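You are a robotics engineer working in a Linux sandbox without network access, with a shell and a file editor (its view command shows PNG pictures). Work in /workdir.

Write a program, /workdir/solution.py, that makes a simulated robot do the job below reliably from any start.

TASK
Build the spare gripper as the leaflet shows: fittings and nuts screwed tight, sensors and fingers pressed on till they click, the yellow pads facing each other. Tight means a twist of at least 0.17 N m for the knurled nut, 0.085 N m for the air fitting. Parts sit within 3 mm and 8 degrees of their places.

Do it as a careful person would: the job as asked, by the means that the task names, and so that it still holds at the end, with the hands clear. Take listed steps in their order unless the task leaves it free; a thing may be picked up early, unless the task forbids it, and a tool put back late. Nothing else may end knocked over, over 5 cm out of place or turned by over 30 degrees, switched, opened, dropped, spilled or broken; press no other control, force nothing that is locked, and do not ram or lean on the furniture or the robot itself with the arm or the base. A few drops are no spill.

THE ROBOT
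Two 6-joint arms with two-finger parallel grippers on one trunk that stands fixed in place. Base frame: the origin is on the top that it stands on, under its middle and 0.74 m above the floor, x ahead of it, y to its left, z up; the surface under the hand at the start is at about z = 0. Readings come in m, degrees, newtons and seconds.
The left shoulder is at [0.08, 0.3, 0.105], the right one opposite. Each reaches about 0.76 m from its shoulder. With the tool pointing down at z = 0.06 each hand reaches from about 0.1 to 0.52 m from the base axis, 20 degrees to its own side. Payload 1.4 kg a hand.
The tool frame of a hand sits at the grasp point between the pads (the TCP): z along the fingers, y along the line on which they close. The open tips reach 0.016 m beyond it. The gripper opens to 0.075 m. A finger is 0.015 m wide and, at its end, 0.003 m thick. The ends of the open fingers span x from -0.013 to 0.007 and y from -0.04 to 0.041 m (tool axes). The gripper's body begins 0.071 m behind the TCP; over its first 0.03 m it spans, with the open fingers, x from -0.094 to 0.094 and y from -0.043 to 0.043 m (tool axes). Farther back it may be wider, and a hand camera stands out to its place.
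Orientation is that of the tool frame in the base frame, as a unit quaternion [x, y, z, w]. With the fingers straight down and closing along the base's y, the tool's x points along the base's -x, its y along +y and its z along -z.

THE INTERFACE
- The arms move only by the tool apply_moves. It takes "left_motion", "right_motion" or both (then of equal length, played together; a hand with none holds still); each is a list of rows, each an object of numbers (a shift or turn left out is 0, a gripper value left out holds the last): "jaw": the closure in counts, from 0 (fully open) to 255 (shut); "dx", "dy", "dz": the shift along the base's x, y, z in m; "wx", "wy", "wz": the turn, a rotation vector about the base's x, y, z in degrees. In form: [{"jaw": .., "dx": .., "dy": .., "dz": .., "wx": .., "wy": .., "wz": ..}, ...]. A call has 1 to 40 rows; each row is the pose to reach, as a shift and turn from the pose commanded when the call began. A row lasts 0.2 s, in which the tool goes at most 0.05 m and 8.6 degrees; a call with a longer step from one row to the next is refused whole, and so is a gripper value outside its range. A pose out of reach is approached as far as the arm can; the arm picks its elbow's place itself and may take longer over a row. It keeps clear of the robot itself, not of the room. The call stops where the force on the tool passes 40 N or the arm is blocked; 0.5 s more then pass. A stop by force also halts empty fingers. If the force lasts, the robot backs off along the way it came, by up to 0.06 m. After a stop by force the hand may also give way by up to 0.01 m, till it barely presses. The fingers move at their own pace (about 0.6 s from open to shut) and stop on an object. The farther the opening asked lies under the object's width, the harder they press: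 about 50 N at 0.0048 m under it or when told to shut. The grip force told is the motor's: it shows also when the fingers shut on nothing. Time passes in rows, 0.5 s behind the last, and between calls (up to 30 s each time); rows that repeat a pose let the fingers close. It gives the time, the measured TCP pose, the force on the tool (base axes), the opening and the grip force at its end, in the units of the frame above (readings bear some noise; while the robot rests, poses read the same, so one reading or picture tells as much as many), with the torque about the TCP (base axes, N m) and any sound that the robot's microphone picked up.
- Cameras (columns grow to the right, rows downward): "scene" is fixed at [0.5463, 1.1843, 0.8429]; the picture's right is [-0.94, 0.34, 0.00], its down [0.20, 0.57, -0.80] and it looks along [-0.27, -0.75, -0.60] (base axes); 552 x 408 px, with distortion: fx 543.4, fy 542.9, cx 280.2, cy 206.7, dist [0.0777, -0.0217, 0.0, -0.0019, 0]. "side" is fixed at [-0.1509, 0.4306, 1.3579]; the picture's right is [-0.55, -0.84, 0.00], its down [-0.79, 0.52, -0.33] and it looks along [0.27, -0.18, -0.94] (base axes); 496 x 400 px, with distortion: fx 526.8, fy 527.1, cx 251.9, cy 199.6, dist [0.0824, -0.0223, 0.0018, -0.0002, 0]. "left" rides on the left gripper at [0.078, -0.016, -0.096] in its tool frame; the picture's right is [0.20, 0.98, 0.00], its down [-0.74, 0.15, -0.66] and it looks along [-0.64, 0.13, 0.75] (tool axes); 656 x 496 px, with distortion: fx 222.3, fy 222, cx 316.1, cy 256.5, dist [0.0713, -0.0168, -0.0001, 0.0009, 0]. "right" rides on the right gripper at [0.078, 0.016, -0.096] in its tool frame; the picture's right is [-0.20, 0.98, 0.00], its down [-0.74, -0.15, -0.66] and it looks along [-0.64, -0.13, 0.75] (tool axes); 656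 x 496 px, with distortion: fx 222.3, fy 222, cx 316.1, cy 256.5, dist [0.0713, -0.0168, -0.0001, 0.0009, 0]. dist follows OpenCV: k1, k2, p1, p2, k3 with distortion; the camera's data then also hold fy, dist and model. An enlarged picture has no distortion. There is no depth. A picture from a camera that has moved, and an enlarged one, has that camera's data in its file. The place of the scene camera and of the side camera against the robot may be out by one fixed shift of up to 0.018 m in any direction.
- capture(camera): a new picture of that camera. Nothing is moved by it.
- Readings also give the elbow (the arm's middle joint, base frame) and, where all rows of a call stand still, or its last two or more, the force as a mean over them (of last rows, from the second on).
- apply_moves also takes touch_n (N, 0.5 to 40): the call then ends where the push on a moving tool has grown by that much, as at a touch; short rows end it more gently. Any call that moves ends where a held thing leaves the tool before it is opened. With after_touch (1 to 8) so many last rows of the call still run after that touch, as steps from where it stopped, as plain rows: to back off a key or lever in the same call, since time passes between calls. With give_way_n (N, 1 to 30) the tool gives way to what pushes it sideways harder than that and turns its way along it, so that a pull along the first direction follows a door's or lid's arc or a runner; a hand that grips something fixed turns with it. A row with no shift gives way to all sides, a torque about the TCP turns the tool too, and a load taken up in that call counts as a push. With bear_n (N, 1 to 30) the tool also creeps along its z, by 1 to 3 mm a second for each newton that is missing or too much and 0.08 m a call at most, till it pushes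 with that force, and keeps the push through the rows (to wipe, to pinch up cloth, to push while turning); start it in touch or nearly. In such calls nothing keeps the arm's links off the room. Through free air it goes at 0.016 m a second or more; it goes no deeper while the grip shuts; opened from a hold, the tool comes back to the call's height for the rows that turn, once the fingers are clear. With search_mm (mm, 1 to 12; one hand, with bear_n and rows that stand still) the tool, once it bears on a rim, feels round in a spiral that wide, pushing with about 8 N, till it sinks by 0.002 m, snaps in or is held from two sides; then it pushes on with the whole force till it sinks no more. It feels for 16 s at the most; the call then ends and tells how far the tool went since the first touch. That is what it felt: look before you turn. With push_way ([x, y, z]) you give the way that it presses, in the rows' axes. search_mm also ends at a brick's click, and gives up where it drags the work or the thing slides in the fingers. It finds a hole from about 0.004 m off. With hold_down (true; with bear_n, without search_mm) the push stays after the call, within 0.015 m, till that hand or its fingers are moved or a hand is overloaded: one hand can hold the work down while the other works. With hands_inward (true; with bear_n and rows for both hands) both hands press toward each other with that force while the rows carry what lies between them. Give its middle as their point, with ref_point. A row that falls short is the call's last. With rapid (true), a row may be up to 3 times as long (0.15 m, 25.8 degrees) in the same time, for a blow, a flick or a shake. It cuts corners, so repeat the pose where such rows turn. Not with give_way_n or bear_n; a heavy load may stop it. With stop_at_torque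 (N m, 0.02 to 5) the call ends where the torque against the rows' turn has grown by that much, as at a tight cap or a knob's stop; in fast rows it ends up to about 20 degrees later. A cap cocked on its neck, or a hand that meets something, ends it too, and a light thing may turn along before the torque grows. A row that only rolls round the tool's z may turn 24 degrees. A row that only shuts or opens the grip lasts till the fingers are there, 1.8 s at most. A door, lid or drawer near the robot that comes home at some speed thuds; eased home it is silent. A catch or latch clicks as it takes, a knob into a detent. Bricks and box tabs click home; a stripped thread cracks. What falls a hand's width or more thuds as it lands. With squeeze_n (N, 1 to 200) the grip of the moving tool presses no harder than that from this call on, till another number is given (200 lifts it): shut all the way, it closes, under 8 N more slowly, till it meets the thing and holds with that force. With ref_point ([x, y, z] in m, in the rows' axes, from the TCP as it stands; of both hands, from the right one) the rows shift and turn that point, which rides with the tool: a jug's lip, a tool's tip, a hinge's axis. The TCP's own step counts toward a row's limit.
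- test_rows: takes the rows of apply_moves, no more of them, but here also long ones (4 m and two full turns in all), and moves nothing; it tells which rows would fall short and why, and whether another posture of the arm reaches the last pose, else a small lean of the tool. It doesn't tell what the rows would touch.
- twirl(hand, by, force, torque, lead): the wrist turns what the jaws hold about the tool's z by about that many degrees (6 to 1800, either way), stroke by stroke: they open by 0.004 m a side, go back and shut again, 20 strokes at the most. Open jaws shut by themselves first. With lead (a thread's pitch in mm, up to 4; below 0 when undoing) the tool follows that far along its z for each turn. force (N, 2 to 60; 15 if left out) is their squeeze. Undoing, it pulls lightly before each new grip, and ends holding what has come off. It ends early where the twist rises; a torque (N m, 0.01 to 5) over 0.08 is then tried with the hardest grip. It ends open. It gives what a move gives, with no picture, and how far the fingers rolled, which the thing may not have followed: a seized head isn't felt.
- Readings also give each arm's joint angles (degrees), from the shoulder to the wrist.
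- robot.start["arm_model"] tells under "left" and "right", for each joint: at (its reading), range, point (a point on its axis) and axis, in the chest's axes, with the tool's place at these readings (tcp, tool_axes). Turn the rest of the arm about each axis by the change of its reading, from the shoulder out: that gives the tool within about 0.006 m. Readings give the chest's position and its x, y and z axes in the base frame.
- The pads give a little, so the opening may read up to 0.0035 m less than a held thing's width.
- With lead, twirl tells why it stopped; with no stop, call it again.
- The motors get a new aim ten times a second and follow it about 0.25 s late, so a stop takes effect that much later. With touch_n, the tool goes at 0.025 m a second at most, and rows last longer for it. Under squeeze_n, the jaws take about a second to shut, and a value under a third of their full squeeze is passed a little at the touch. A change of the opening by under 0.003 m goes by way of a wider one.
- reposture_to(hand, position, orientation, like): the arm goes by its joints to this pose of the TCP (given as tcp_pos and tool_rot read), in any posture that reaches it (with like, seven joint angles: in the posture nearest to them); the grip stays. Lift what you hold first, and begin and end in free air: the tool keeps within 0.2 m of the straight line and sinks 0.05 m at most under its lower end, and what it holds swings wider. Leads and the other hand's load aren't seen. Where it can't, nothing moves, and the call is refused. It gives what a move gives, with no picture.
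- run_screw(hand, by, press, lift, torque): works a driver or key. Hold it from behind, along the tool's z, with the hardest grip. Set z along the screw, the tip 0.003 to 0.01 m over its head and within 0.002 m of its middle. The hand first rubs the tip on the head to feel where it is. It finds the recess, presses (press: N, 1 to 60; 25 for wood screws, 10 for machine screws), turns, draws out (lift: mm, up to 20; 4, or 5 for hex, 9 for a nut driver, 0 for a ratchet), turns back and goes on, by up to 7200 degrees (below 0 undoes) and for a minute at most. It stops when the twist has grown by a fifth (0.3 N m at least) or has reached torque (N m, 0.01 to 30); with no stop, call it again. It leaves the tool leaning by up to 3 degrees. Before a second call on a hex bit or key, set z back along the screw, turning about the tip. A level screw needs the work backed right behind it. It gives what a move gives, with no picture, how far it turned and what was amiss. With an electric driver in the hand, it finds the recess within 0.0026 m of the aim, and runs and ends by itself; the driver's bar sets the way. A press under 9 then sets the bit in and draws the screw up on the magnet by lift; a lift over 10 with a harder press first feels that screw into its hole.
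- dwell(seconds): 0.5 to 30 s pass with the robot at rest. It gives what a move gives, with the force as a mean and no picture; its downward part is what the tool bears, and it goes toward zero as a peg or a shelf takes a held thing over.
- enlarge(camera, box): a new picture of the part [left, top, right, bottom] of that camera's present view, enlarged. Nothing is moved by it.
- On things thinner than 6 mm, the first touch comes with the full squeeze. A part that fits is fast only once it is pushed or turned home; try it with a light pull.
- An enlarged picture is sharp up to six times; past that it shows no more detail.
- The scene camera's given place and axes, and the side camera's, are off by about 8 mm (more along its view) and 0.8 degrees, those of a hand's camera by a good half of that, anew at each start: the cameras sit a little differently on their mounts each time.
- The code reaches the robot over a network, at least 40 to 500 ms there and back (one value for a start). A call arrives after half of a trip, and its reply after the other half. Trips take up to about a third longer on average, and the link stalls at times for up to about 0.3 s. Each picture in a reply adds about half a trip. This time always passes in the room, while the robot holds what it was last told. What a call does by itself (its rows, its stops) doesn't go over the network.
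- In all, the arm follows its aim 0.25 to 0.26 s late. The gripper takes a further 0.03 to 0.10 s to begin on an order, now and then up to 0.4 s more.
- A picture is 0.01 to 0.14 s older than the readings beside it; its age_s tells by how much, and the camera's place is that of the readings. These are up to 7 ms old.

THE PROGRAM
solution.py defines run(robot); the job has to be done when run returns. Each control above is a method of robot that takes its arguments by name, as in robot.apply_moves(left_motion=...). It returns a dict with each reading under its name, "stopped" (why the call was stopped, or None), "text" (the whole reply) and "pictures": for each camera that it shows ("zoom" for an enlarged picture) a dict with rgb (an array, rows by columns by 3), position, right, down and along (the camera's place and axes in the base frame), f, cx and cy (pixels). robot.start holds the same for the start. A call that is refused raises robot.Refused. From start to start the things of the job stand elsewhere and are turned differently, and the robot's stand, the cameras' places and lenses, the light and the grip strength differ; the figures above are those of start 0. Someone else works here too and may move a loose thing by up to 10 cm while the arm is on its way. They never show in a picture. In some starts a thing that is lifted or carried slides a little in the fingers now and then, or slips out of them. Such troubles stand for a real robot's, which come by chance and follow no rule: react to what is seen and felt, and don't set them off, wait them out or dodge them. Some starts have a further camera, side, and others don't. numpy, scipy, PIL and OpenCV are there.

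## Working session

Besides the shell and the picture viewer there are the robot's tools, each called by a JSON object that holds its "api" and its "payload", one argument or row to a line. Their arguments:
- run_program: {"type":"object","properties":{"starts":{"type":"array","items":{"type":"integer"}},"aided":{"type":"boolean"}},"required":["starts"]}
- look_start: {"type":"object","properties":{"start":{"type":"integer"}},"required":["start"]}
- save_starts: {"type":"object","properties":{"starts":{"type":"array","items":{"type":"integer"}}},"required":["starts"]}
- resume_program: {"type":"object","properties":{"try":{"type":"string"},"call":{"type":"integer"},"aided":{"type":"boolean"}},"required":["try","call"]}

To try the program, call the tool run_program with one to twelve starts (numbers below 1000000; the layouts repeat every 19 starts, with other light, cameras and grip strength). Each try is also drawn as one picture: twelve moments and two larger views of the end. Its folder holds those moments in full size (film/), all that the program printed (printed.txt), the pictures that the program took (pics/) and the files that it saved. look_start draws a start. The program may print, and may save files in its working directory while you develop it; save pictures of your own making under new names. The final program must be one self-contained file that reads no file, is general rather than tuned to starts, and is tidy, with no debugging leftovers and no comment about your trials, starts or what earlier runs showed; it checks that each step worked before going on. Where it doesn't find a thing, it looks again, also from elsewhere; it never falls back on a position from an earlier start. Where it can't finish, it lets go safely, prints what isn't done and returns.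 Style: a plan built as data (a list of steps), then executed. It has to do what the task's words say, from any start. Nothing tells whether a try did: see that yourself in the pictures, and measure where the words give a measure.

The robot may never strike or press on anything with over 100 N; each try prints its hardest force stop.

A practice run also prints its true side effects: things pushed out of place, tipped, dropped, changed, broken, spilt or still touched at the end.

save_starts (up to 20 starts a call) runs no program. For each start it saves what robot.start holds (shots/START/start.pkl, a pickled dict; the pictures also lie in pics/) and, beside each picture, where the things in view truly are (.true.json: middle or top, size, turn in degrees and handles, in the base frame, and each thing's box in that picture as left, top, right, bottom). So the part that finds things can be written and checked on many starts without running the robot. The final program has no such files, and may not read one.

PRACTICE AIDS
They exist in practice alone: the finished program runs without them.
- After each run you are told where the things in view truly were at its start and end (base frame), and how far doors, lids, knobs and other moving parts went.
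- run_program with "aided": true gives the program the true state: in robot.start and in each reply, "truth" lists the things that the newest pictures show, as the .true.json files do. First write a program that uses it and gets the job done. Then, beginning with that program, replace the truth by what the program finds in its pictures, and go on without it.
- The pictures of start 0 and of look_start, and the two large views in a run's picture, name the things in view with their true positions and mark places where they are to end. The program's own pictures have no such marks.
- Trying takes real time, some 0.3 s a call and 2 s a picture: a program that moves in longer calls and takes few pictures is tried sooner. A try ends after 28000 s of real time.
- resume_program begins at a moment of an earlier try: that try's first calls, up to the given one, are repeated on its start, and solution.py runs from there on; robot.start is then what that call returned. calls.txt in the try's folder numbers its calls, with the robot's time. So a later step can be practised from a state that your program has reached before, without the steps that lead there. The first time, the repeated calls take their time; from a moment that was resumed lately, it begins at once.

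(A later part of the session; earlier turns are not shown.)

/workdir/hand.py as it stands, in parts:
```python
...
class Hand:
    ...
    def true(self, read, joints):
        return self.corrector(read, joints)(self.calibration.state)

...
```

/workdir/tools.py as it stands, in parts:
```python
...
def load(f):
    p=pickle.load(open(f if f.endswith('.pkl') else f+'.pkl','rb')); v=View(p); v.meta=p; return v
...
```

```bash
cd /workdir && cat shapes.py arm.py
```

```text
from vis import *

TOP = 38.0  # height of the housing's top face; the housing's frame lies in that face


def housing_shape():
    s = Shape(2.0).block(-85, 85, -33.9, 33.9, -27.4, -12, "b")
    s.loop([(-85, -33.9, 0), (85, -33.9, 0), (85, 33.9, 0), (-85, 33.9, 0)])
    s.block(-41.9, 41.9, -68.9, -33.9, -27.4, 0.2, "tsb").block(-39.9, 39.9, 33.9, 64, -27.4, 0.1, "tsb")
    for k in (1, -1):
        s.block(k * 58.2, k * 85, -33.9, 33.9, -12, 0).block(-58.2, 58.2, k * 25.2, k * 33.9, -12, 0)
        s.block(k * 15, k * 58.2, -9.5, 9.5, -12, -0.4).block(k * 38.35, k * 58.2, -k * 9.5, -k * 25.2, -12, -0.4, "t")
        s.line((k * 58.2, -33.9, 0), (k * 58.2, 33.9, 0)).line((-58.2, k * 25.2, 0), (58.2, k * 25.2, 0))
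        s.line((k * 15, -9.5, -0.4), (k * 15, 9.5, -0.4)).line((k * 15, k * 9.5, -0.4), (k * 58.2, k * 9.5, -0.4))
        s.line((k * 85, 33.9, 0), (k * 85, 33.9, -27.4)).line((k * 85, -33.9, 0), (k * 85, -33.9, -27.4))
        s.ring(5.3, 0, k * 71.15, -k * 18).ring(6.55, 0.2, k * 25, -53.9).ring(6.4, 0.1, k * 25, 52.2)
        s.barrel(2.7, 0, 21.35, k * 71.2, k * 14.1, "st")
    return s.barrel(2.95, -12, 7)


def cover_shape():
    s = Shape(2.0).block(-85, 85, -27.9, 27.9, 0, 8, "tsb").ring(7.8, 8)
    for k in (1, -1):
        s.ring(5.7, 8, k * 71.2, -k * 18).ring(3.6, 8, k * 71.2, k * 14.1)
        s.loop([(k * x, k * y, 8) for x, y in ((18.1, 10.7), (54.2, 10.7), (54.2, 24), (18.1, 24))])
    return s


def fitting_shape():
    s = Shape(0.7).barrel(6.3, 1.3, 8, edges="sb").barrel(8.27, 24.2, 32.3, edges="st")
    s.barrel(7.97, 32.3, 36, edges="st").ring(3.96, 36)
    corners = [(10.4 * np.cos(a), 10.4 * np.sin(a)) for a in np.arange(6) * np.pi / 3]
    for z in (8, 24.2):
        s.loop([(x, y, z) for x, y in corners])
    for x, y in corners:
        s.line((x, y, 8), (x, y, 24.2))
    return s.solid([(x, y, z) for x, y in corners for z in (8, 24.2)])


def pinion_shape():
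    return Shape(0.7).barrel(6.9, 12, 26, edges="st").ring(3.3, 26).barrel(10.1, 0, 12, edges="sb")


def rack_shape():
    s = Shape(1.0).block(-38, 38, -7.2, 7.2, 0, 11.5, "tsb").block(-32.8, -19.2, -5.3, 5.3, 11.5, 21.5, "st")
    return s.block(-30.5, -21.5, -4.5, 4.5, 21.5, 35, "st").block(-29, -23, -3, 3, 35, 36, "t")


def dowel_shape():
    return Shape(0.6).barrel(5, 1.2, 26.7, edges="stb").ring(3.7, 28)


def nut_shape():
    return Shape(0.7).barrel(12.1, 6.3, 17.8, edges="stb").ring(3.4, 18).barrel(7.5, 0, 6.3)


def sensor_shape():
    s = Shape(0.7).barrel(5.95, 0.5, 17.6, edges="sb").barrel(7.95, 17.6, 38, edges="sb").ring(6.5, 40.3)
    return s.barrel(4.6, 38, 47, edges="st").ring(3.6, 47)


def finger_shape():
    s = Shape(1.2).block(-10.15, 7.8, -18.5, 18.5, 0, 20.8, "tsb").block(7.8, 10.4, -1.95, 17.6, 40, 67, "tsb")
    root = [(-10.15, -2.9, 20.8), (7.8, -2.9, 20.8), (7.8, 18.6, 20.8), (-10.15, 18.6, 20.8)]
    tip = [(-2.7, -2.9, 68), (7.8, -2.9, 68), (7.8, 18.6, 68), (-2.7, 18.6, 68)]
    for a, b in zip(root, tip):
        s.line(a, b)
    return s.loop(tip).solid(root + tip)


def claw_shape(width):
    """The robot's own two fingers at an opening, in the tool's frame."""
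    s = Shape(1.0)
    for k in (1, -1):
        def at(*corners):
            return [(x, k * (width / 2 + y), z) for x, y, z in corners]
        s.line(*at((6.5, 3.0, 11.1), (6.5, 7.4, -13.5))).line(*at((6.5, 7.4, -13.5), (6.5, 20.5, -45)))
        s.line(*at((6.5, -0.3, 11.1), (6.5, 2.7, -45))).line(*at((-6.1, -0.3, 12.75), (-43.2, 1.5, -30)))
        s.line(*at((6.7, -0.3, 12.8), (6.7, 3.0, 12.8)))
        s.solid(at((6.5, -0.3, 12.8), (6.5, 3, 12.8), (4, -0.3, 15), (-4, -0.3, 15), (-4, 3, 15),
                   (6.5, 7.4, -13.5), (6.5, 1, -13.5), (-29, 0.8, -13.5), (-29, 7.4, -13.5)))
        s.solid(at((6.5, 7.4, -13.5), (6.5, 1, -13.5), (-29, 0.8, -13.5), (-29, 7.4, -13.5),
                   (6.5, 3, -52), (6.5, 23.5, -52), (-62, 2.5, -52), (-62, 23.5, -52)))
    return s.block(-94, 7, -50, 50, -100, -52)


SHAPES = {"housing": housing_shape(), "cover": cover_shape(), "fitting": fitting_shape(), "pinion": pinion_shape(),
          "rack": rack_shape(), "dowel": dowel_shape(), "nut": nut_shape(), "sensor": sensor_shape(),
          "finger": finger_shape()}
from geo import *
DOWN = np.diag([-1.0, 1.0, -1.0])
JOINTS = [0, 1, 3, 4, 5, 6]


class Chain:
    """An arm's kinematics, from the robot's own description."""

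    def __init__(self, model, chest):
        self.rest = np.array(model["at"])[JOINTS]
        self.limits = np.array(model["range"])[JOINTS]
        self.points = (np.array(model["point"])[JOINTS] + chest) * 1000
        self.axes = np.array([unit(model["axis"][i]) for i in JOINTS])
        self.tool = pose((np.array(model["tcp"]) + chest) * 1000, squared(np.array(model["tool_axes"]).T))

    def links(self, joints):
        """The tool's pose, and the points and axes of the joints."""
        frame, points, axes = np.eye(4), np.zeros((6, 3)), np.zeros((6, 3))
        for i in range(6):
            points[i], axes[i] = carry(frame, self.points[i]), frame[:3, :3] @ self.axes[i]
            rot = turn(self.axes[i] * (joints[i] - self.rest[i]))
            frame = frame @ pose(self.points[i] - rot @ self.points[i], rot)
        return frame @ self.tool, points, axes

    def slopes(self, joints):
        """The tool's pose, and its step (mm, degrees) for one degree of each joint."""
        tool, points, axes = self.links(joints)
        return tool, np.r_[np.radians(np.cross(axes, tool[:3, 3] - points)).T, axes.T]

    def solve(self, goal, seed=None):
        """Joints for a tool pose and their least margin to the limits in degrees (negative: out of reach)."""
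        joints = self.guess(goal) if seed is None else np.array(seed, float)
        weight = np.array([1, 1, 1, 5, 5, 5.0])
        for _ in range(25):
            tool, slopes = self.slopes(joints)
            error, slopes = gap(goal, tool) * weight, slopes * weight[:, None]
            if np.abs(error).max() < 0.02:
                return joints, min((joints - self.limits[:, 0]).min(), (self.limits[:, 1] - joints).min())
            step = slopes.T @ np.linalg.solve(slopes @ slopes.T + 0.01 * np.eye(6), error)
            joints += step * min(1, 25 / np.abs(step).max())
        return joints, -99.0

    def guess(self, goal):
        wrist = carry(goal, (-44, 0, -166)) - self.points[0]
        bearing = np.degrees(np.arctan2(wrist[1], wrist[0]))
        roll = wrap(np.degrees(np.arctan2(-goal[0, 1], goal[1, 1])) - bearing)
        return np.array([bearing * np.sign(self.axes[0, 2]), 15, 100, 60, 90, roll * np.sign(self.axes[5, 2])])
```

```bash
cd /workdir && cat hand.py debug.py mk.py modules.txt
```

```text
from shapes import *
from arm import *

OPEN = 75.0
CAMERA = {side: pose((78, -16 * k, -96.2), squared(np.array(
    [[0.203 * k, -0.7386, -0.6428], [0.9792, 0.1536 * k, 0.1324 * k], [0.001 * k, -0.6563, 0.7545]])))
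    for side, k in (("left", 1), ("right", -1))}


class Trouble(Exception):
    """A step that didn't work."""


class Calibration:
    """Kalman filter over both arms' errors and the housing's place.

    For each arm: joint offsets (6), the stand's shift and lean (6), the camera's seat (6) and sag (3).
    """
    SIZE = 21

    def __init__(self):
        arm = np.r_[1, 1, 1, 1.2, 1, 2, 2.5, 2.5, 2, 0.4, 0.4, 0.3, 6, 6, 6, 0.5, 0.5, 0.5, 0.3, 0.3, 0.4]
        self.state = np.r_[np.tile(np.r_[np.zeros(18), 0.1, 0.3, 0.7], 2), np.zeros(3)]
        self.spread = np.diag(np.r_[arm, arm, 30, 30, 10] ** 2)
        for index in (9, 10):
            both = [index, index + self.SIZE]
            self.spread[np.ix_(both, both)] += 1.2 ** 2

    def housing(self, state=None):
        x, y, yaw = (self.state if state is None else state)[-3:]
        return flat(x, y, TOP, yaw)

    def loosen_housing(self, shift, yaw):
        self.spread[-3:, -3:] += np.diag(np.array([shift, shift, yaw], float) ** 2)

    def update(self, misfit, noise):
        """Takes in a measurement; misfit(state) is what it differs by from what a state predicts."""
        base = misfit(self.state)
        slopes = np.array([misfit(self.state + 0.01 * e) - base for e in np.eye(len(self.state))]).T / 0.01
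        total = slopes @ self.spread @ slopes.T + noise
        gain = self.spread @ slopes.T @ np.linalg.inv(total)
        self.state = self.state - gain @ base
        self.spread = self.spread - gain @ total @ gain.T
        return float(base @ np.linalg.solve(total, base))


class Hand:
    """One arm with its gripper and camera. Poses are true ones (mm) unless they are called read."""

    def __init__(self, robot, side, calibration):
        self.robot, self.side, self.calibration = robot, side, calibration
        self.chain = Chain(robot.start["arm_model"][side], np.array(robot.start["chest position"]))
        first = 0 if side == "left" else Calibration.SIZE
        self.share = slice(first, first + Calibration.SIZE)
        self.lens = View(robot.start["pictures"][side])
        self.seat = CAMERA[side]
        self.take(robot.start)
        self.aim = self.read

    def take(self, reply):
        value = lambda name: np.array(reply[f"{self.side}_{name}"], float)
        self.read = pose(value("tcp_pos") * 1000, Rotation.from_quat(value("tool_rot")).as_matrix())
        self.joints, self.force, self.torque = value("joint angles")[JOINTS], value("wrist_force"), value("torque")
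        self.width, self.squeeze = float(value("grip_width")) * 1000, float(value("gripper_force"))
        self.reply = reply
        return reply

    def corrector(self, read, joints):
        """A function that gives the true tool pose for a state of the calibration."""
        tool, points, axes = self.chain.links(joints)
        slopes = np.r_[np.radians(np.cross(axes, tool[:3, 3] - points)).T, axes.T]
        masses = [(points[2], 1.0), (points[3], 0.5), (carry(tool, (-40, 0, -110)), 1.0)]
        moments = np.array([sum(mass * np.cross(Z, points[j] - at) @ -axes[j] for at, mass in masses[j - 1:])
                            for j in (1, 2, 3)]) / -300
        stand = pose(self.chain.points[0] * (1, 1, 0))

        def true_tool(state):
            errors = state[self.share]
            offsets = errors[:6] + np.r_[0, errors[18:] * moments, 0, 0]
            return nudge(stand, errors[6:12]) @ inv(stand) @ nudge(read, slopes @ offsets)
        return true_tool

    def true(self, read, joints):
        return self.corrector(read, joints)(self.calibration.state)

    @property
    def tool(self):
        return self.true(self.read, self.joints)

    def mount(self, state=None):
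        return nudge(self.seat, (self.calibration.state if state is None else state)[self.share][12:18])

    def solve(self, goal, seed=None):
        """The read pose, the joints and their margin that put the tool at goal."""
        joints, margin = self.chain.solve(goal, seed)
        if margin < -20:
            return goal, joints, margin
        read = nudge(goal, gap(goal, self.true(goal, joints)))
        read = nudge(read, gap(goal, self.true(read, joints)))
        return (read,) + self.chain.solve(read, joints)

    def play(self, reads, opening=None, **options):
        """One call through these read poses."""
        rows = []
        for read in reads:
            step = gap(read, self.aim)
            rows.append(dict(zip(("dx", "dy", "dz", "wx", "wy", "wz"), map(float, np.r_[step[:3] / 1000, step[3:]]))))
            if opening is not None:
                rows[-1]["jaw"] = int(round(255 * (1 - np.clip(opening / OPEN, 0, 1))))
        self.take(self.robot.apply_moves(**{f"{self.side}_motion": rows}, **options))
        self.aim = self.read if self.reply["stopped"] or "bear_n" in options else reads[-1]
        return self.reply

    def shift(self, step, pace=30.0, rest=0, **options):
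        """Moves the commanded pose by a step (mm, degrees) along a straight line."""
        step = np.r_[step, np.zeros(6 - len(step))]
        count = int(max(np.linalg.norm(step[:3]) / pace, np.linalg.norm(step[3:]) / 8) + 0.999) or 1
        return self.play([nudge(self.aim, step * min(i + 1, count) / count) for i in range(count + rest)], **options)

    def line(self, goal, **options):
        return self.shift(gap(goal, self.tool), **options)

    def settle(self, goal, within=0.6, tries=6):
        """Corrects the command till the tool has got to goal in spite of the joints' friction."""
        for _ in range(tries):
            error = gap(goal, self.tool)
            if np.linalg.norm(error * (1, 1, 0.5, 0.6, 0.6, 0.3)) < within:
                break
            self.shift(error * 0.8)
        return gap(goal, self.tool)

    def swing(self, stations, **options):
        """Goes through joint positions, straight in the joints."""
        self.aim = nudge(self.aim, 0.5 * gap(self.read, self.aim))
        offset = inv(self.chain.links(self.joints)[0]) @ self.read
        reads, last = [], self.chain.solve(self.aim @ inv(offset), self.joints)[0]
        for station in stations:
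            fine = [self.chain.links(last + (station - last) * i / 12)[0] for i in range(13)]
            steps = np.array([gap(b, a) for a, b in zip(fine, fine[1:])])
            count = int(12 * max(np.linalg.norm(steps[:, :3], axis=1).max() / 42,
                                 np.linalg.norm(steps[:, 3:], axis=1).max() / 8) + 1)
            reads += [self.chain.links(last + (station - last) * (i + 1) / count)[0] @ offset for i in range(count)]
            last = station
        for first in range(0, len(reads), 20):
            if self.play(reads[first:first + 20], **options)["stopped"]:
                raise Trouble(f"the {self.side} arm was stopped on its way: {self.reply['stopped']}")

    def grip(self, opening, **options):
        return self.play([self.aim], opening=opening, **options)

    def look(self, point=None, size=None):
        """A picture, enlarged to size mm around a point if one is given, with the camera's true pose."""
        if point is None:
            picture = self.robot.capture(camera=self.side)["pictures"][self.side]
        else:
            self.lens.pose = self.tool @ self.mount()
            half = np.clip(size / 2 * self.lens.scale(np.asarray(point)), 41.5, 247) * np.array([1.31, 1])
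            middle = np.clip(self.lens.project(point), half, self.lens.rgb.shape[1::-1] - half)
            box = [int(v) for v in np.r_[middle - half, middle + half]]
            picture = self.robot.enlarge(camera=self.side, box=box)["pictures"]["zoom"]
        view = View(picture)
        view.corrector = self.corrector(view.pose @ inv(self.seat), self.joints)
        view.hand, view.width = self, self.width
        return self.place(view)

    def place(self, view):
        view.tool = view.corrector(self.calibration.state)
        view.pose = view.tool @ self.mount()
        view.screens = [(claw_shape(view.width), view.tool, 0.6)]
        return view

    def find_camera(self):
        """Learns where the camera sits from the fingers that it sees."""
        for opening in (OPEN, 20.0):
            self.grip(opening)
            view = self.look(carry(self.tool, (0, 0, -8)), 45 + opening * 0.55)
            view.pose, claws = self.mount(), claw_shape(opening)
            starts = [pose(view.pose[:3, :3] @ (a, b, 0)) for a in range(-12, 13, 3) for b in range(-12, 13, 3)]
            blur = view.scale(np.zeros(3)) * 1.5
            starts.sort(key=lambda at: -Edges(view, claws, at, 2 * blur, blur=2.0).support(at, blur).mean())
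            at, match, certainty = max((fit(view, claws, at, (8, 8, 8, 0.3, 0.3, 0.3), 3) for at in starts[:5]),
                                       key=lambda result: result[1])
            note("claws", view, claws, at, match)
            if match > 0.5:
                noise = np.linalg.inv(certainty) * 4 + np.diag([0.25, 0.25, 0.25, 0.3, 0.3, 0.3]) ** 2
                self.calibration.update(lambda state: gap(view.pose @ inv(self.mount(state)), at), noise)

    def learn(self, view, at, certainty):
        """Takes a sighting of the housing into the calibration."""
        seen = view.pose
        relative = inv(seen) @ at
        noise = np.linalg.inv(certainty) * 9 + np.diag([0.5, 0.5, 0.35, 0.12, 0.12, 0.15]) ** 2
        surprise = self.calibration.update(
            lambda state: gap(view.corrector(state) @ self.mount(state) @ relative, self.calibration.housing(state)), noise)
        self.place(view)
        return surprise
import pickle, sys, time, copy, os
np.set_printoptions(precision=2,suppress=True,linewidth=200)
class Counted:
    def __init__(s,robot): s.__dict__.update(robot=robot,n=0,start=robot.start,Refused=robot.Refused,t=0,truth=robot.start.get('truth'))
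    def __getattr__(s,name):
        f=getattr(s.robot,name)
        def call(**kw):
            try: r=f(**kw)
            finally: s.n+=1
            s.t=r.get('time_s',s.t)
            if r.get('truth'): s.truth=r['truth']
            return r
        return call
ROBOT=None; NOTE=[0]
def say(*a): print(f'[{ROBOT.n} {ROBOT.t:.0f}s]',*a,flush=True)
def note(tag,view,shape=None,at=None,match=None,**kw):
    if ROBOT is None: return
    NOTE[0]+=1; name=f'n{ROBOT.n:04d}_{tag}'
    kind=[k for k,v in SHAPES.items() if v is shape]
    d=dict(pose=view.pose,focal=view.focal,centre=view.centre,dist=view.dist,png=cv2.imencode('.png',view.rgb)[1],kind=kind[0] if kind else None,at=at,match=match,tool=getattr(view,'tool',None),width=getattr(view,'width',None),side=getattr(getattr(view,'hand',None),'side',None),**kw)
    pickle.dump(d,open(name+'.pkl','wb'))
def extra(reply):
    keys=('time_s','left_','right_','chest'); return ' | '.join(l for l in reply['text'].split('\n') if not l.startswith(keys) and 'joints allow' not in l)
def state(h,tag=''):
    say(tag,'p',h.tool[:3,3],'lag',gap(h.read,h.aim)[:3].round(1),'f',h.force,'tq',h.torque,f'w {h.width:.1f} g {h.squeeze:.0f}',extra(h.reply))
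NAMES={'gripper housing':'housing','pinion':'pinion','gripper cover':'cover','toothed jaw':'rack','dowel pin':'dowel','gripper finger':'finger','knurled nut':'nut','air fitting':'fitting','jaw sensor':'sensor'}
def true_things(truth=None):
    out={}
    for t in truth or ROBOT.truth:
        if t['name'] in NAMES:
            k=NAMES[t['name']]; at=flat(t['centre'][0]*1000,t['centre'][1]*1000,t['foot_top_z'][0]*1000,t['yaw'])
            out.setdefault(k,[]).append(at@flat(0,2.5,TOP) if k=='housing' else at)
    return out
class Pk(pickle.Pickler):
    def persistent_id(s,o):
        if isinstance(o,Counted): return ('robot',)
        if isinstance(o,type) and globals().get(o.__name__) is o and o.__module__ in ('<run_path>','__main__'): return ('cls',o.__name__)
        if isinstance(o,Shape):
            for k,v in SHAPES.items():
                if v is o: return ('shape',k)
        if type(o).__name__=='function' and '<locals>' in o.__qualname__: return ('none',)
class Up(pickle.Unpickler):
    def persistent_load(s,p): return ROBOT if p[0]=='robot' else globals()[p[1]] if p[0]=='cls' else SHAPES[p[1]] if p[0]=='shape' else None
def checkpoint(obj,tag):
    Pk(open(f'ck_{tag}.pk','wb')).dump((ROBOT.n,obj)); say('CHECKPOINT',tag)
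def restore(path):
    ROBOT.n,obj=Up(open('/workdir/runs/'+path,'rb')).load(); return obj
def begin(robot):
    global ROBOT
    ROBOT=Counted(robot); return ROBOT
#!/usr/bin/env python3
import sys,re
mods=open('/workdir/modules.txt').read().split()
src=''
for f in mods+['debug.py']+sys.argv[1:]:
    t=open('/workdir/'+f).read(); t=re.sub(r'^from (%s) import \*\n'%'|'.join(m[:-3] for m in mods),'',t,flags=re.M); src+=t+'\n\n'
open('/workdir/solution.py','w').write(src); compile(src,'s','exec')
geo.py vis.py shapes.py arm.py hand.py
```

```bash
cd /workdir && cat x0.py x1.py
```

```text
def level(tool_yaw,lean=0): return pose((0,0,0),turn(Z*tool_yaw)@turn(-Y*lean)@DOWN)
def at_tool(p,yaw,lean=0): return pose(p)@level(yaw,lean)
def bearing(h,p): d=p[:2]-h.chain.points[0][:2]; return np.degrees(np.arctan2(d[1],d[0]))
def goto(h,goal,**kw):
    r,q,m=h.solve(goal); assert m>0,(goal,q,m); h.swing([q],**kw)
def search(view,shape,start,spread,reach,screens,span=9,step=3,yaws=(0,)):
    blur=view.scale(start[:3,3])*step/2
    starts=[nudge(start,np.r_[view.pose[:3,:3]@(a,b,0),0,0,y]) for a in np.arange(-span,span+.1,step) for b in np.arange(-span,span+.1,step) for y in yaws]
    starts.sort(key=lambda at:-Edges(view,shape,at,2*blur,screens,blur=2.0).support(at,blur).mean())
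    return max((fit(view,shape,at,spread,reach,screens,prior=nudge(start,gap(at,start)*(0,0,0,0,0,1))) for at in starts[:4]),key=lambda r:r[1])
def see_housing(h,screens=(),wide=False,point=None,size=150):
    H=h.calibration.housing(); v=h.look(H[:3,3] if point is None else point,size); sc=v.screens+list(screens)
    at,m,c=search(v,SHAPES['housing'],H,(10,10,10,2,2,3),6,sc,12,6) if wide else fit(v,SHAPES['housing'],H,(3,3,2,.5,.5,2),3,sc)
    note('housing',v,SHAPES['housing'],at,m); g=gap(at,H); rel=inv(v.pose)@at
    s=h.learn(v,at,c) if m>0.45 else None
    say('housing',g,round(m,2),s and round(s,1)); return v.pose@rel,v
def setup(robot):
    cal=Calibration(); hands={s:Hand(robot,s,cal) for s in('left','right')}
    T=true_things(); H=T['housing'][0]; cal.state[-3:]=H[0,3],H[1,3],yaw_of(H); cal.spread[-3:,-3:]=np.eye(3)*0.3
    for s,h in hands.items():
        h.shift([0,0,25]); h.find_camera(); say(s,cal.state[h.share][12:18]); h.grip(OPEN)
        b=bearing(h,H[:3,3]); home=h.joints
        for y,l in [(-70,5),(0,20),(70,5)]:
            goto(h,at_tool(H[:3,3]+(0,0,100)+turn(Z*(b+y))@X*20,b+y,l)); h.shift([0,0,0]); see_housing(h,wide=True)
        say(cal.state[h.share]); h.swing([home])
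    return dict(cal=cal,hands=hands,T=T)
def see_held(h,kind,grasp,size=45):
    v=h.look(carry(h.tool@grasp,(0,0,{'finger':25,'cover':0}.get(kind,14))),size); start=v.tool@grasp
    at,m,c=search(v,SHAPES[kind],start,(2,2,2,2,2,8),2,v.screens,2,2,(0,) if kind!='fitting' else (-20,0,20)); note('held_'+kind,v,SHAPES[kind],at,m)
    g=inv(v.tool)@at; say('held',gap(g,grasp),round(m,2),'sd',np.sqrt(np.diag(np.linalg.inv(c)))); return g
def pick(h,kind,at,yaw,offset,opening,lean=0,size=60,squeeze=None):
    if yaw is None: yaw=bearing(h,at[:3,3])
    rel=inv(at)@at_tool(carry(at,offset),yaw,lean); hover=50 if kind!='finger' else 45
    goto(h,pose((0,0,hover))@at@rel,opening=opening); h.shift([0,0,0])
    v=h.look(carry(at,(0,0,15)),size); a2,m,c=search(v,SHAPES[kind],at,(6,6,2,.4,.4,5),3,v.screens,6); note('part_'+kind,v,SHAPES[kind],a2,m); say(kind,gap(a2,at),round(m,2))
    at=flat(*a2[:3,3],yaw_of(a2)); goal=at@rel
    h.line(pose((0,0,8))@goal); h.line(goal); e=h.settle(goal); say('settled',e)
    grasp=inv(h.tool)@at; h.grip(0,**({'squeeze_n':squeeze} if squeeze else {})); state(h,'gripped'); h.shift([0,0,50]); state(h,'lifted')
    return see_held(h,kind,grasp,45 if kind not in('rack','finger','cover') else {'cover':120}.get(kind,70))
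def over(h,kind,grasp,site,yaw,screens=(),clear=4):
    """brings the part's bottom over the site (housing frame pose); yaw None: round"""
    def goal(H,up):
        t=H@site@pose((0,0,up))
        if yaw is not None:
            g=t@inv(grasp); t=t@flat(0,0,0,yaw-np.degrees(np.arctan2(-g[0,1],g[1,1])))
        return t@inv(grasp)
    H=h.calibration.housing(); h.calibration.loosen_housing(2,1)
    goto(h,goal(H,32)); h.shift([0,0,0]); H,v=see_housing(h,list(screens)+[(SHAPES[kind],h.tool@grasp,1.0)])
    h.line(goal(H,clear+6)); h.line(goal(H,clear)); say('settled',h.settle(goal(H,clear)))
    H,v=see_housing(h,list(screens)+[(SHAPES[kind],h.tool@grasp,1.0)],point=carry(H@site,(0,0,5)),size=80)
    say('settled',h.settle(goal(H,clear),0.5)); return H
def depth(h,grasp,H,site): return gap(inv(H)@h.tool@grasp,site)
def spin(h,axis,by,step=20,rest=0,**kw):
    n=int(abs(by)/step+0.999); c=pose(axis)
    return h.play([c@flat(0,0,0,by*min(i+1,n)/n)@inv(c)@h.aim for i in range(n+rest)],**kw)
def roll(h,by,step=20,rest=0,**kw):
    n=int(abs(by)/step+0.999)
    return h.play([h.aim@flat(0,0,0,by*min(i+1,n)/n) for i in range(n+rest)],**kw)
def report(h,g,H,site,tag):
    d=depth(h,g,H,site); say(tag,'d',d[:3],'tilt',(inv(H)@h.tool@g)[:2,2]*57.3,f'yaw {yaw_of(inv(H)@h.tool@g):.1f}','q',h.joints,'f',h.force,'tq',h.torque,f'w {h.width:.1f} g {h.squeeze:.0f}',extra(h.reply))
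def tru(*names): say([(t['centre'],t['yaw'],t['tilt']) for t in ROBOT.truth if NAMES.get(t['name']) in names])
def both(h,kind,g,H,site,size=80):
    """held part against the housing, in one picture"""
    v=h.look(carry(H@site,(0,0,5)),size); at,m,c=fit(v,SHAPES[kind],v.tool@g,(2,2,2,2,2,8),2,v.screens)
    H2,m2,c2=fit(v,SHAPES['housing'],H,(3,3,3,1,1,2),4,v.screens+[(SHAPES[kind],at,1.0)]); note('both',v,SHAPES['housing'],H2,m2,more=[(kind,at)])
    r=inv(H2)@at; say('SEEN',gap(r,site)[:3],'tilt',r[:2,2]*57.3,round(m,2),round(m2,2),'sd',np.sqrt(np.diag(np.linalg.inv(c2))))
def run(robot):
    robot=begin(robot); W=restore('016_start2/ck_s6.pk')
    h=W['hands']['right']; T=W['T']; g=W['g']; H=W['H']; site=flat(25,-53.9)
    rep=lambda tag: report(h,g,H,site,tag)
    want=np.array([1.6,-.3,-5])
    h.grip(34); roll(h,-120,24,rest=1); e=want-depth(h,g,H,site)[:3]; h.shift(np.r_[H[:3,:3]@e*0.7]); h.grip(0,squeeze_n=200); rep('shut')
    roll(h,60,15,rest=2); rep('TURN'); checkpoint(W,'near')
    for i in range(14):
        roll(h,3,3,rest=2); rep('step')
        if i%3==2: note('turn',h.look(carry(H@site,(0,0,15)),60)); tru('fitting','housing')
```

```bash
cd /workdir && cat cov.py tools.py show.py mont.py truth.py pl.py; cat shots/0/*/*.true.json 2>/dev/null | head -0; ls shots/0 shots/0/*; python3 -c "
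import json,glob
f=sorted(glob.glob('shots/0/**/*.true.json',recursive=True)); print(f)
d=json.load(open(f[0])); 
for t in (d if isinstance(d,list) else d.get('things',d)): print(t)
" | cut -c1-400
```

```text
import pickle,sys
from hand import *
np.set_printoptions(precision=1,suppress=True,linewidth=200)
d=pickle.load(open('shots/2/start.pkl','rb'))
class R: start=d
cal=Calibration(); hands={s:Hand(R,s,cal) for s in('left','right')}
def at_tool(p,yaw,lean=0): return pose(p,turn(Z*yaw)@turn(-Y*lean)@DOWN)
h=hands['left']
xs,ys=np.meshgrid(np.arange(650,-60,-5),np.arange(750,-750,-5),indexing='ij'); P=np.stack([xs,ys,0*xs],-1).reshape(-1,3).astype(float)
best=np.zeros(len(P)); cnt=np.zeros(len(P)); claws=claw_shape(75)
box=eval(sys.argv[2])
for s,h in hands.items():
    for x,y,z,b,lean in eval(sys.argv[1]):
        k=(1 if s=='left' else -1)
        t=at_tool((x,y*k,z),b*k,lean); q,m=h.chain.solve(t); v=h.lens; v.pose=t@h.seat
        if s=='left': print(b,q,round(m,1),v.pose[:3,3],'body',carry(t,[(a,c,e) for a in(-94,7) for c in(-50,50) for e in(-52,-100)]).max(0),'wrist',h.chain.links(q)[1][4])
        ok=np.ones(len(P),bool)
        for up in(0,40):
            Q=P+(0,0,up); px=v.project(Q); dep=(Q-v.pose[:3,3])@v.pose[:3,2]
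            ok&=(px>box[:2]).all(1)&(px<box[2:]).all(1)&(dep>0)&~claws.hides(carry(inv(t),v.pose[:3,3]),carry(inv(t),Q),2)
        res=ok*222/np.maximum(dep,1)*656/(box[2]-box[0]); best=np.maximum(best,res); cnt+=res>0.6
im=np.vstack([cv2.applyColorMap(np.clip(a,0,255).astype(np.uint8).reshape(xs.shape),cv2.COLORMAP_JET) for a in(best*128,cnt*64)]); im=cv2.resize(im,None,fx=3,fy=3,interpolation=0)
from truth import things
for i in range(19):
    for t in things(i):
        for o in(0,len(xs)*3): cv2.circle(im,(int((750-t['centre'][1]*1000)*.6),o+int((650-t['centre'][0]*1000)*.6)),2,(255,255,255),-1)
cv2.imwrite('v/a.png',im)
import pickle,glob,time
from vis import *
from mont import mont
np.set_printoptions(precision=2,suppress=True,linewidth=200)
def load(f):
    p=pickle.load(open(f if f.endswith('.pkl') else f+'.pkl','rb')); v=View(p); v.meta=p; return v
def draw(view,items,screens=(),scale=1,gamma=0.7,im=None):
    if im is None:
        im=(255*(view.rgb[:,:,::-1]/255.)**gamma).astype(np.uint8); im=cv2.resize(im,None,fx=scale,fy=scale,interpolation=cv2.INTER_CUBIC)
    for sh,at in items:
        e=Edges(view,sh,at,4,screens)
        if len(e.points)==0: continue
        for p,s in zip(e.pixels,e.support(at)):
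            u,v=((p+0.5)*scale-0.5).round().astype(int); im[max(v,0):v+2,max(u,0):u+2]=(0,255,0) if s>0.4 else (0,0,255)
    return im
def flip(im): return np.ascontiguousarray(im[::-1,::-1])
def refine(make,P,free,views,poses,spread,screens=None,iters=(3,2,1.5,1,1),fixpose=False):
    """joint fit of dimensions P[free] and per-view poses"""
    P=dict(P); poses=list(poses); pri=list(poses); P0=dict(P)
    for w in iters:
        sh=make(P); alts=[make({**P,k:P[k]+1e-3}) for k in free]; n=len(free)
        H=np.zeros((n+6*len(views),)*2); g=np.zeros(len(H))
        for i,(v,at) in enumerate(zip(views,poses)):
            e=Edges(v,sh,at,3*w+2,screens[i] if screens else ()); eye=carry(inv(at),v.pose[:3,3]); base=e.offset(at)
            J=np.zeros((len(base),len(H)))
            for j,a in enumerate(alts):
                pts=a.outline(eye)[0]
                if len(pts)==len(e.keep): J[:,j]=((v.project(carry(at,pts[e.keep]))-e.pixels)*e.normals).sum(1)/1e-3
            J[:,n+6*i:n+6*i+6]=np.array([e.offset(nudge(at,0.01*d))-base for d in np.eye(6)]).T/0.01
            goal,wt=e.pull(base,w); wt=wt/(w*w+1); H+=J.T@(J*wt[:,None]); g+=J.T@(wt*goal)
            S=np.diag(1/np.array(spread,float)**2); H[n+6*i:n+6*i+6,n+6*i:n+6*i+6]+=S; g[n+6*i:n+6*i+6]-=S@gap(at,pri[i])
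        H[:n,:n]+=np.eye(n)*0.5; g[:n]-=0.5*np.array([P[k]-P0[k] for k in free])
        d=np.linalg.solve(H,g)
        for j,k in enumerate(free): P[k]+=d[j]
        poses=[nudge(at,d[n+6*i:n+6*i+6]) for i,at in enumerate(poses)]
    sd=np.sqrt(np.diag(np.linalg.inv(H)))
    print(' '.join(f'{k}={P[k]:.2f}±{sd[j]:.2f}' for j,k in enumerate(free)))
    return P,poses
#!/usr/bin/env python3
import sys; sys.path.insert(0,'/workdir')
from tools import *; from shapes import *
def loadn(f):
    d=pickle.load(open(f,'rb')); v=View.__new__(View); v.rgb=cv2.imdecode(d['png'],1); v.pose=d['pose']; v.focal=d['focal']; v.centre=d['centre']; v.dist=d['dist']; v._tones={}; v.d=d
    v.tool=d['tool']; v.width=d['width']; v.screens=[(claw_shape(d['width']),d['tool'],0.6)] if d['tool'] is not None else []; return v
if __name__=='__main__':
    cols=int(sys.argv[1]); sc=float(sys.argv[2]); ims=[]
    for f in sys.argv[3:]:
        v=loadn(f); d=v.d; more=[(SHAPES[k],a) for k,a in d.get('more',[])]; im=draw(v,[(SHAPES[d['kind']],d['at'])] if d['kind'] and d['at'] is not None else [],v.screens+[(s,a,1.0) for s,a in more],gamma=0.6); im=draw(v,more,v.screens,im=im)
        if d['side']: im=flip(im)
        cv2.putText(im,f.split('/')[-1][1:-4]+(f" {d['match']:.2f}" if d['match'] else ''),(5,int(14/sc)),0,0.45/sc,(0,255,255),max(1,int(1/sc+.5))); ims.append(im)
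    mont(ims,cols,scale=sc)
#!/usr/bin/env python3
import sys,cv2,numpy as np
def mont(ims,cols,out='/workdir/v/a.png',scale=1):
    ims=[cv2.resize(i,None,fx=scale,fy=scale,interpolation=cv2.INTER_AREA if scale<1 else cv2.INTER_CUBIC) for i in ims]
    h=max(i.shape[0] for i in ims); w=max(i.shape[1] for i in ims)
    ims=[cv2.copyMakeBorder(i,0,h-i.shape[0],0,w-i.shape[1],0) for i in ims]
    while len(ims)%cols: ims.append(ims[0]*0)
    cv2.imwrite(out,np.vstack([np.hstack(ims[i:i+cols]) for i in range(0,len(ims),cols)]))
if __name__=='__main__':
    cols=int(sys.argv[1]); scale=float(sys.argv[2]); ims=[]
    for f in sys.argv[3:]:
        im=cv2.imread(f if f.endswith('.png') else f+'.png')
        if im is None: continue
        im=np.ascontiguousarray(im[::-1,::-1]); cv2.putText(im,f.split('/')[-1].replace('.png',''),(5,int(16/scale)),0,0.5/scale,(0,0,255),max(1,int(1/scale+.5))); ims.append(im)
    mont(ims,cols,scale=scale)
import json,glob
def things(i):
    out=[]
    for f in sorted(glob.glob(f'/workdir/shots/{i}/pics/*.true.json')):
        for t in json.load(open(f))['things']:
            if not any(o['name']==t['name'] and o['centre']==t['centre'] for o in out): out.append(t)
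    return out
from truth import things
import numpy as np,cv2,collections,pickle
im=np.full((900,1500,3),255,np.uint8); P=lambda x,y:(int(750-y*1000),int(800-x*1000))
job=('pinion','gripper cover','toothed jaw','dowel pin','gripper finger','knurled nut','air fitting','jaw sensor'); c=collections.Counter()
for i in range(19):
    for t in things(i):
        x,y,_=t['centre']; n=t['name']; c[n]+=1
        if n=='gripper housing': cv2.circle(im,P(x,y),12,(0,0,255),2); cv2.putText(im,str(i),P(x,y-.014),0,.6,(0,0,255),2)
        elif n in job: cv2.circle(im,P(x,y),3,(0,0,0),-1)
        elif n!='cover rest': cv2.circle(im,P(x,y),5,(255,120,0),1); cv2.putText(im,n.split()[-1][:4]+str(i),P(x,y-.006),0,.35,(255,120,0),1)
    d=pickle.load(open(f'shots/{i}/start.pkl','rb')); print(i,list(d['pictures']),np.round(d['pictures']['scene']['position'],2),d['left_tcp_pos'],d['right_tcp_pos'],d['chest position'])
for s in(1,-1):
    for r in(100,450,520): cv2.circle(im,P(.06,s*.3),r,(0,160,0),1)
for x in np.arange(0,.8,.1): cv2.putText(im,f'{x:.1f}',P(x,.74),0,.4,(0,0,0))
for y in np.arange(-.7,.8,.1): cv2.putText(im,f'{y:.1f}',P(-.08,y),0,.4,(0,0,0))
cv2.imwrite('v/a.png',im); print(c)
sz=collections.defaultdict(set)
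for i in range(19):
    for t in things(i): sz[t['name']].add(tuple(t['size']))
print(dict(sz))
shots/0/start.pkl

shots/0:
pics
start.pkl

shots/0/pics:
000_left.json
000_left.png
000_left.true.json
000_right.json
000_right.png
000_right.true.json
000_scene.json
000_scene.png
000_scene.true.json
000_side.json
000_side.png
000_side.true.json
['shots/0/pics/000_left.true.json', 'shots/0/pics/000_right.true.json', 'shots/0/pics/000_scene.true.json', 'shots/0/pics/000_side.true.json']
{'name': 'gripper housing', 'centre': [0.363, 0.182, 0.03], 'size': [0.17, 0.133, 0.06], 'yaw': -91.0, 'tilt': 0, 'foot_top_z': [0.0, 0.06], 'box': [-19, -5, 315, 200]}
{'name': 'pinion', 'centre': [0.295, 0.058, 0.013], 'size': [0.02, 0.02, 0.026], 'yaw': 160.0, 'tilt': 0, 'foot_top_z': [0.0, 0.026]}
{'name': 'gripper cover', 'centre': [0.439, 0.409, 0.016], 'size': [0.17, 0.056, 0.008], 'yaw': -98.0, 'tilt': 0, 'foot_top_z': [0.012, 0.02], 'box': [330, 189, 496, 288]}
{'name': 'toothed jaw', 'centre': [0.187, 0.452, 0.018], 'size': [0.076, 0.014, 0.036], 'yaw': -20.0, 'tilt': 0, 'foot_top_z': [0.0, 0.036]}
{'name': 'dowel pin', 'centre': [0.23, -0.189, 0.014], 'size': [0.01, 0.01, 0.028], 'yaw': 55.0, 'tilt': 0, 'foot_top_z': [0.0, 0.028]}
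{'name': 'toothed jaw', 'centre': [0.483, 0.263, 0.018], 'size': [0.076, 0.014, 0.036], 'yaw': -89.0, 'tilt': 0, 'foot_top_z': [0.0, 0.036], 'box': [239, 225, 308, 266]}
{'name': 'dowel pin', 'centre': [0.2, -0.091, 0.014], 'size': [0.01, 0.01, 0.028], 'yaw': 20.0, 'tilt': 0, 'foot_top_z': [0.0, 0.028]}
{'name': 'gripper finger', 'centre': [0.429, 0.571, 0.034], 'size': [0.021, 0.037, 0.068], 'yaw': -34.0, 'tilt': 0, 'foot_top_z': [0.0, 0.068], 'box': [525, 250, 595, 322]}
{'name': 'knurled nut', 'centre': [0.298, -0.066, 0.009], 'size': [0.024, 0.024, 0.018], 'yaw': 117.0, 'tilt': 0, 'foot_top_z': [0.0, 0.018]}
{'name': 'air fitting', 'centre': [0.251, 0.104, 0.018], 'size': [0.021, 0.018, 0.036], 'yaw': -146.0, 'tilt': 0, 'foot_top_z': [0.0, 0.036]}
{'name': 'jaw sensor', 'centre': [0.501, 0.181, 0.024], 'size': [0.016, 0.016, 0.047], 'yaw': 33.0, 'tilt': 0, 'foot_top_z': [0.0, 0.047], 'box': [172, 228, 204, 262]}
{'name': 'gripper finger', 'centre': [0.34, 0.368, 0.034], 'size': [0.021, 0.037, 0.068], 'yaw': 63.0, 'tilt': 0, 'foot_top_z': [0.0, 0.068], 'box': [401, 98, 514, 169]}
{'name': 'knurled nut', 'centre': [0.226, 0.21, 0.009], 'size': [0.024, 0.024, 0.018], 'yaw': 99.0, 'tilt': 0, 'foot_top_z': [0.0, 0.018]}
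{'name': 'air fitting', 'centre': [0.526, -0.066, 0.018], 'size': [0.021, 0.018, 0.036], 'yaw': 160.0, 'tilt': 0, 'foot_top_z': [0.0, 0.036]}
{'name': 'jaw sensor', 'centre': [0.386, 0.047, 0.024], 'size': [0.016, 0.016, 0.047], 'yaw': 122.0, 'tilt': 0, 'foot_top_z': [0.0, 0.047], 'box': [-26, 34, -7, 57]}
{'name': 'cover rest', 'centre': [0.439, 0.409, 0.006], 'size': [0.13, 0.068, 0.012], 'yaw': -98.0, 'tilt': 0, 'foot_top_z': [0.0, 0.012], 'box': [344, 188, 483, 282]}
```

View /workdir/start0/pics/000_scene.png

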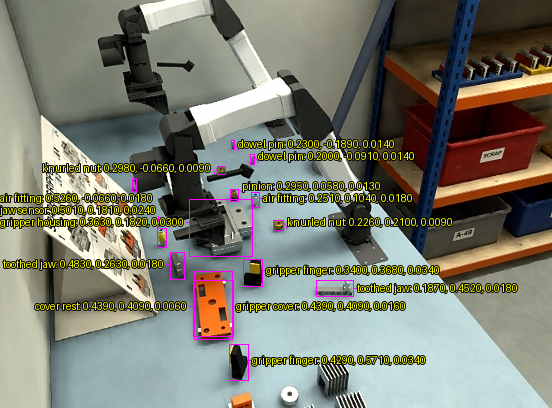

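```bash
cd /workdir && python3 cov.py "[(360,290,235,0,20),(350,300,190,65,22),(215,330,150,100,18),(235,300,165,0,5),(215,170,175,-40,7),(180,130,185,-100,13),(340,130,235,-25,20)]" "(108,0,548,333)"; python3 - <<'E'
import pickle
for i in range(19):
    d=pickle.load(open(f'/workdir/shots/{i}/start.pkl','rb')); print(i,list(d['pictures']),d['left_tcp_pos'],d['right_tcp_pos'],d['left_joint angles'],d['right_joint angles'])
print(d['arm_model']['left'])
E
```

```text
0 [ 2.   2.4 76.3 81.3 90.7  1.9] 6.7 [253.8 274.  298.7] body [430.5 340.  361.1] wrist [381.6 288.7 419.8]
65 [  4.    1.5  87.3  82.9 110.5  67.5] 5.1 [318.7 195.  250. ] body [423.9 382.5 317.9] wrist [379.9 277.9 366.3]
100 [ -7.5 -24.2 116.6  88.5 108.   92.7] -0.5 [248.8 230.4 217.4] body [270.8 410.9 274.2] wrist [255.8 325.8 321.2]
0 [  0.  -15.3 108.   82.3  90.    0. ] 5.7 [148.9 284.  254. ] body [324.1 350.  272.8] wrist [303.7 300.  337.9]
-40 [ 40.  -10.8 102.1  81.7  90.    0. ] 6.3 [136.4 215.  261. ] body [313.8 220.6 285.7] wrist [263.  129.7 350.2]
-100 [ 55.9 -13.8 101.8  82.6  81.  -43.4] 5.4 [181.2 228.9 261.2] body [234.3 167.6 303.6] wrist [200.9  92.3 363.4]
-25 [31.6  8.7 69.3 82.2 92.3  6.2] 5.8 [237.  160.4 298.7] body [425.1 192.5 361.1] wrist [357.6 117.1 419.7]
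0 ['scene', 'right', 'left', 'side'] [0.3977, 0.2963, 0.1123] [0.3993, -0.2965, 0.119] [0.4, 25.6, 0.0, 76.2, 79.2, 89.6, 0.4] [0.4, 26.6, 0.0, 73.3, 81.6, 89.7, 0.4]
1 ['scene', 'right', 'left', 'side'] [0.3992, 0.2961, 0.1119] [0.3992, -0.2965, 0.1192] [0.4, 25.6, 0.0, 76.2, 79.0, 89.6, 0.4] [0.4, 26.5, 0.0, 73.4, 81.6, 89.6, 0.3]
2 ['scene', 'right', 'left', 'side'] [0.3976, 0.2962, 0.1125] [0.3985, -0.2963, 0.1198] [0.4, 25.6, 0.0, 76.2, 79.3, 89.6, 0.4] [0.4, 26.6, 0.0, 73.2, 81.9, 89.6, 0.4]
3 ['scene', 'right', 'left', 'side'] [0.399, 0.2963, 0.1095] [0.3991, -0.2965, 0.1171] [0.4, 25.6, 0.0, 76.8, 78.4, 89.7, 0.4] [0.4, 26.6, 0.0, 73.7, 81.4, 89.7, 0.4]
4 ['scene', 'right', 'left', 'side'] [0.3987, 0.296, 0.1052] [0.3972, -0.297, 0.1261] [0.4, 25.6, 0.0, 77.7, 77.6, 89.5, 0.4] [0.4, 26.6, 0.0, 71.7, 83.6, 89.6, -0.6]
5 ['scene', 'right', 'left', 'side'] [0.397, 0.2962, 0.1107] [0.3987, -0.2971, 0.1173] [0.4, 25.6, 0.0, 76.7, 78.9, 89.6, 0.4] [0.3, 26.5, 0.0, 73.8, 81.3, 89.8, 0.4]
6 ['scene', 'right', 'left', 'side'] [0.3977, 0.2961, 0.1147] [0.1885, -0.6309, 0.12] [0.4, 25.6, 0.0, 75.6, 79.8, 89.6, 0.5] [-62.3, 21.3, 0.0, 80.3, 77.1, 90.5, -61.9]
7 ['scene', 'right', 'left', 'side'] [0.3987, 0.2967, 0.1123] [0.3989, -0.2965, 0.1188] [0.3, 25.5, 0.0, 76.3, 78.9, 89.7, 0.5] [0.4, 26.5, 0.0, 73.5, 81.6, 89.7, 0.4]
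8 ['scene', 'right', 'left', 'side'] [0.3986, 0.2964, 0.1244] [0.3979, -0.2964, 0.1263] [0.4, 25.9, 0.0, 73.0, 82.1, 89.6, 0.4] [0.4, 26.5, 0.0, 71.8, 83.4, 89.7, 0.4]
9 ['scene', 'right', 'left', 'side'] [0.3971, 0.2964, 0.1116] [0.3984, -0.296, 0.1188] [0.4, 25.6, 0.0, 76.3, 79.3, 89.7, 0.5] [0.4, 26.7, 0.0, 73.2, 81.9, 89.6, 0.5]
10 ['scene', 'right', 'left', 'side'] [0.3966, 0.2968, 0.112] [0.3981, -0.2968, 0.1189] [0.4, 25.6, 0.0, 76.3, 79.4, 89.8, 0.5] [0.4, 26.6, 0.0, 73.3, 81.9, 89.8, 0.4]
11 ['scene', 'right', 'left', 'side'] [0.3948, 0.2968, 0.1142] [0.3969, -0.2962, 0.1209] [0.4, 25.6, 0.0, 75.8, 80.3, 89.7, 0.5] [0.4, 26.5, 0.0, 73.1, 82.4, 89.7, 1.0]
12 ['scene', 'right', 'left', 'side'] [0.3965, 0.2967, 0.1124] [0.399, -0.296, 0.1191] [0.4, 25.7, 0.0, 76.2, 79.6, 89.8, 0.5] [0.4, 26.5, 0.0, 73.4, 81.6, 89.6, 0.3]
13 ['scene', 'right', 'left', 'side'] [0.3976, 0.2965, 0.1126] [0.3987, -0.2963, 0.1187] [0.4, 25.6, 0.0, 76.1, 79.3, 89.7, 0.4] [0.4, 26.6, 0.0, 73.4, 81.8, 89.7, 0.6]
14 ['scene', 'right', 'left', 'side'] [0.3984, 0.2964, 0.1118] [0.3992, -0.2964, 0.1188] [0.4, 25.5, 0.0, 76.3, 78.9, 89.7, 0.4] [0.4, 26.6, 0.0, 73.4, 81.6, 89.7, 0.4]
15 ['scene', 'right', 'left', 'side'] [0.3994, 0.2963, 0.1086] [0.3981, -0.2967, 0.1188] [0.4, 25.6, 0.0, 77.0, 78.1, 89.7, 0.4] [0.3, 26.6, 0.0, 73.4, 81.8, 89.8, 0.5]
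16 ['scene', 'right', 'left', 'side'] [0.3988, 0.2964, 0.1121] [0.3995, -0.2969, 0.119] [0.4, 25.5, 0.0, 76.3, 78.9, 89.7, 0.5] [0.3, 26.6, 0.0, 73.4, 81.6, 89.8, 0.9]
17 ['scene', 'right', 'left', 'side'] [0.3967, 0.2963, 0.1214] [0.3975, -0.2969, 0.1268] [0.4, 25.7, 0.0, 74.0, 81.6, 89.7, 0.4] [0.4, 26.5, 0.0, 71.7, 83.5, 89.5, -0.8]
18 ['scene', 'right', 'left', 'side'] [0.3995, 0.2961, 0.1084] [0.3984, -0.2966, 0.1189] [0.4, 25.6, 0.0, 76.9, 78.1, 89.6, 0.4] [0.3, 26.6, 0.0, 73.4, 81.8, 89.7, 0.4]
{'at': [0.41, 25.64, 0.0, 76.95, 78.11, 89.62, 0.41], 'range': [[-148.0, 173.0], [-88.0, 118.0], [0.0, 0.0], [2.0, 175.0], [-88.0, 88.0], [2.0, 178.0], [-118.0, 118.0]], 'point': [[0.06, 0.3, -0.0409], [0.08, 0.2998, 0.0], [0.08, 0.2998, 0.0], [0.1943, 0.299, 0.238], [0.4464, 0.2972, 0.2432], [0.485, 0.2969, 0.1687], [0.4451, 0.297, 0.1339]], 'axis': [[0.0, 0.0, -1.0], [0.0072, 1.0, 0.0], [0.0, 0.0, 0.0], [0.0072, 1.0, 0.0], [0.0072, 1.0, 0.0], [0.9999, -0.0072, -0.0122], [0.0123, 0.0065, 0.9999]], 'slides': [False, False, False, False, False, False, False], 'tcp': [0.3995, 0.2961, 0.0034], 'tool_axes': [[-0.9999, 0.0001, 0.0123], [0.0, 1.0, -0.0065], [-0.0123, -0.0065, -0.9999]]}
```

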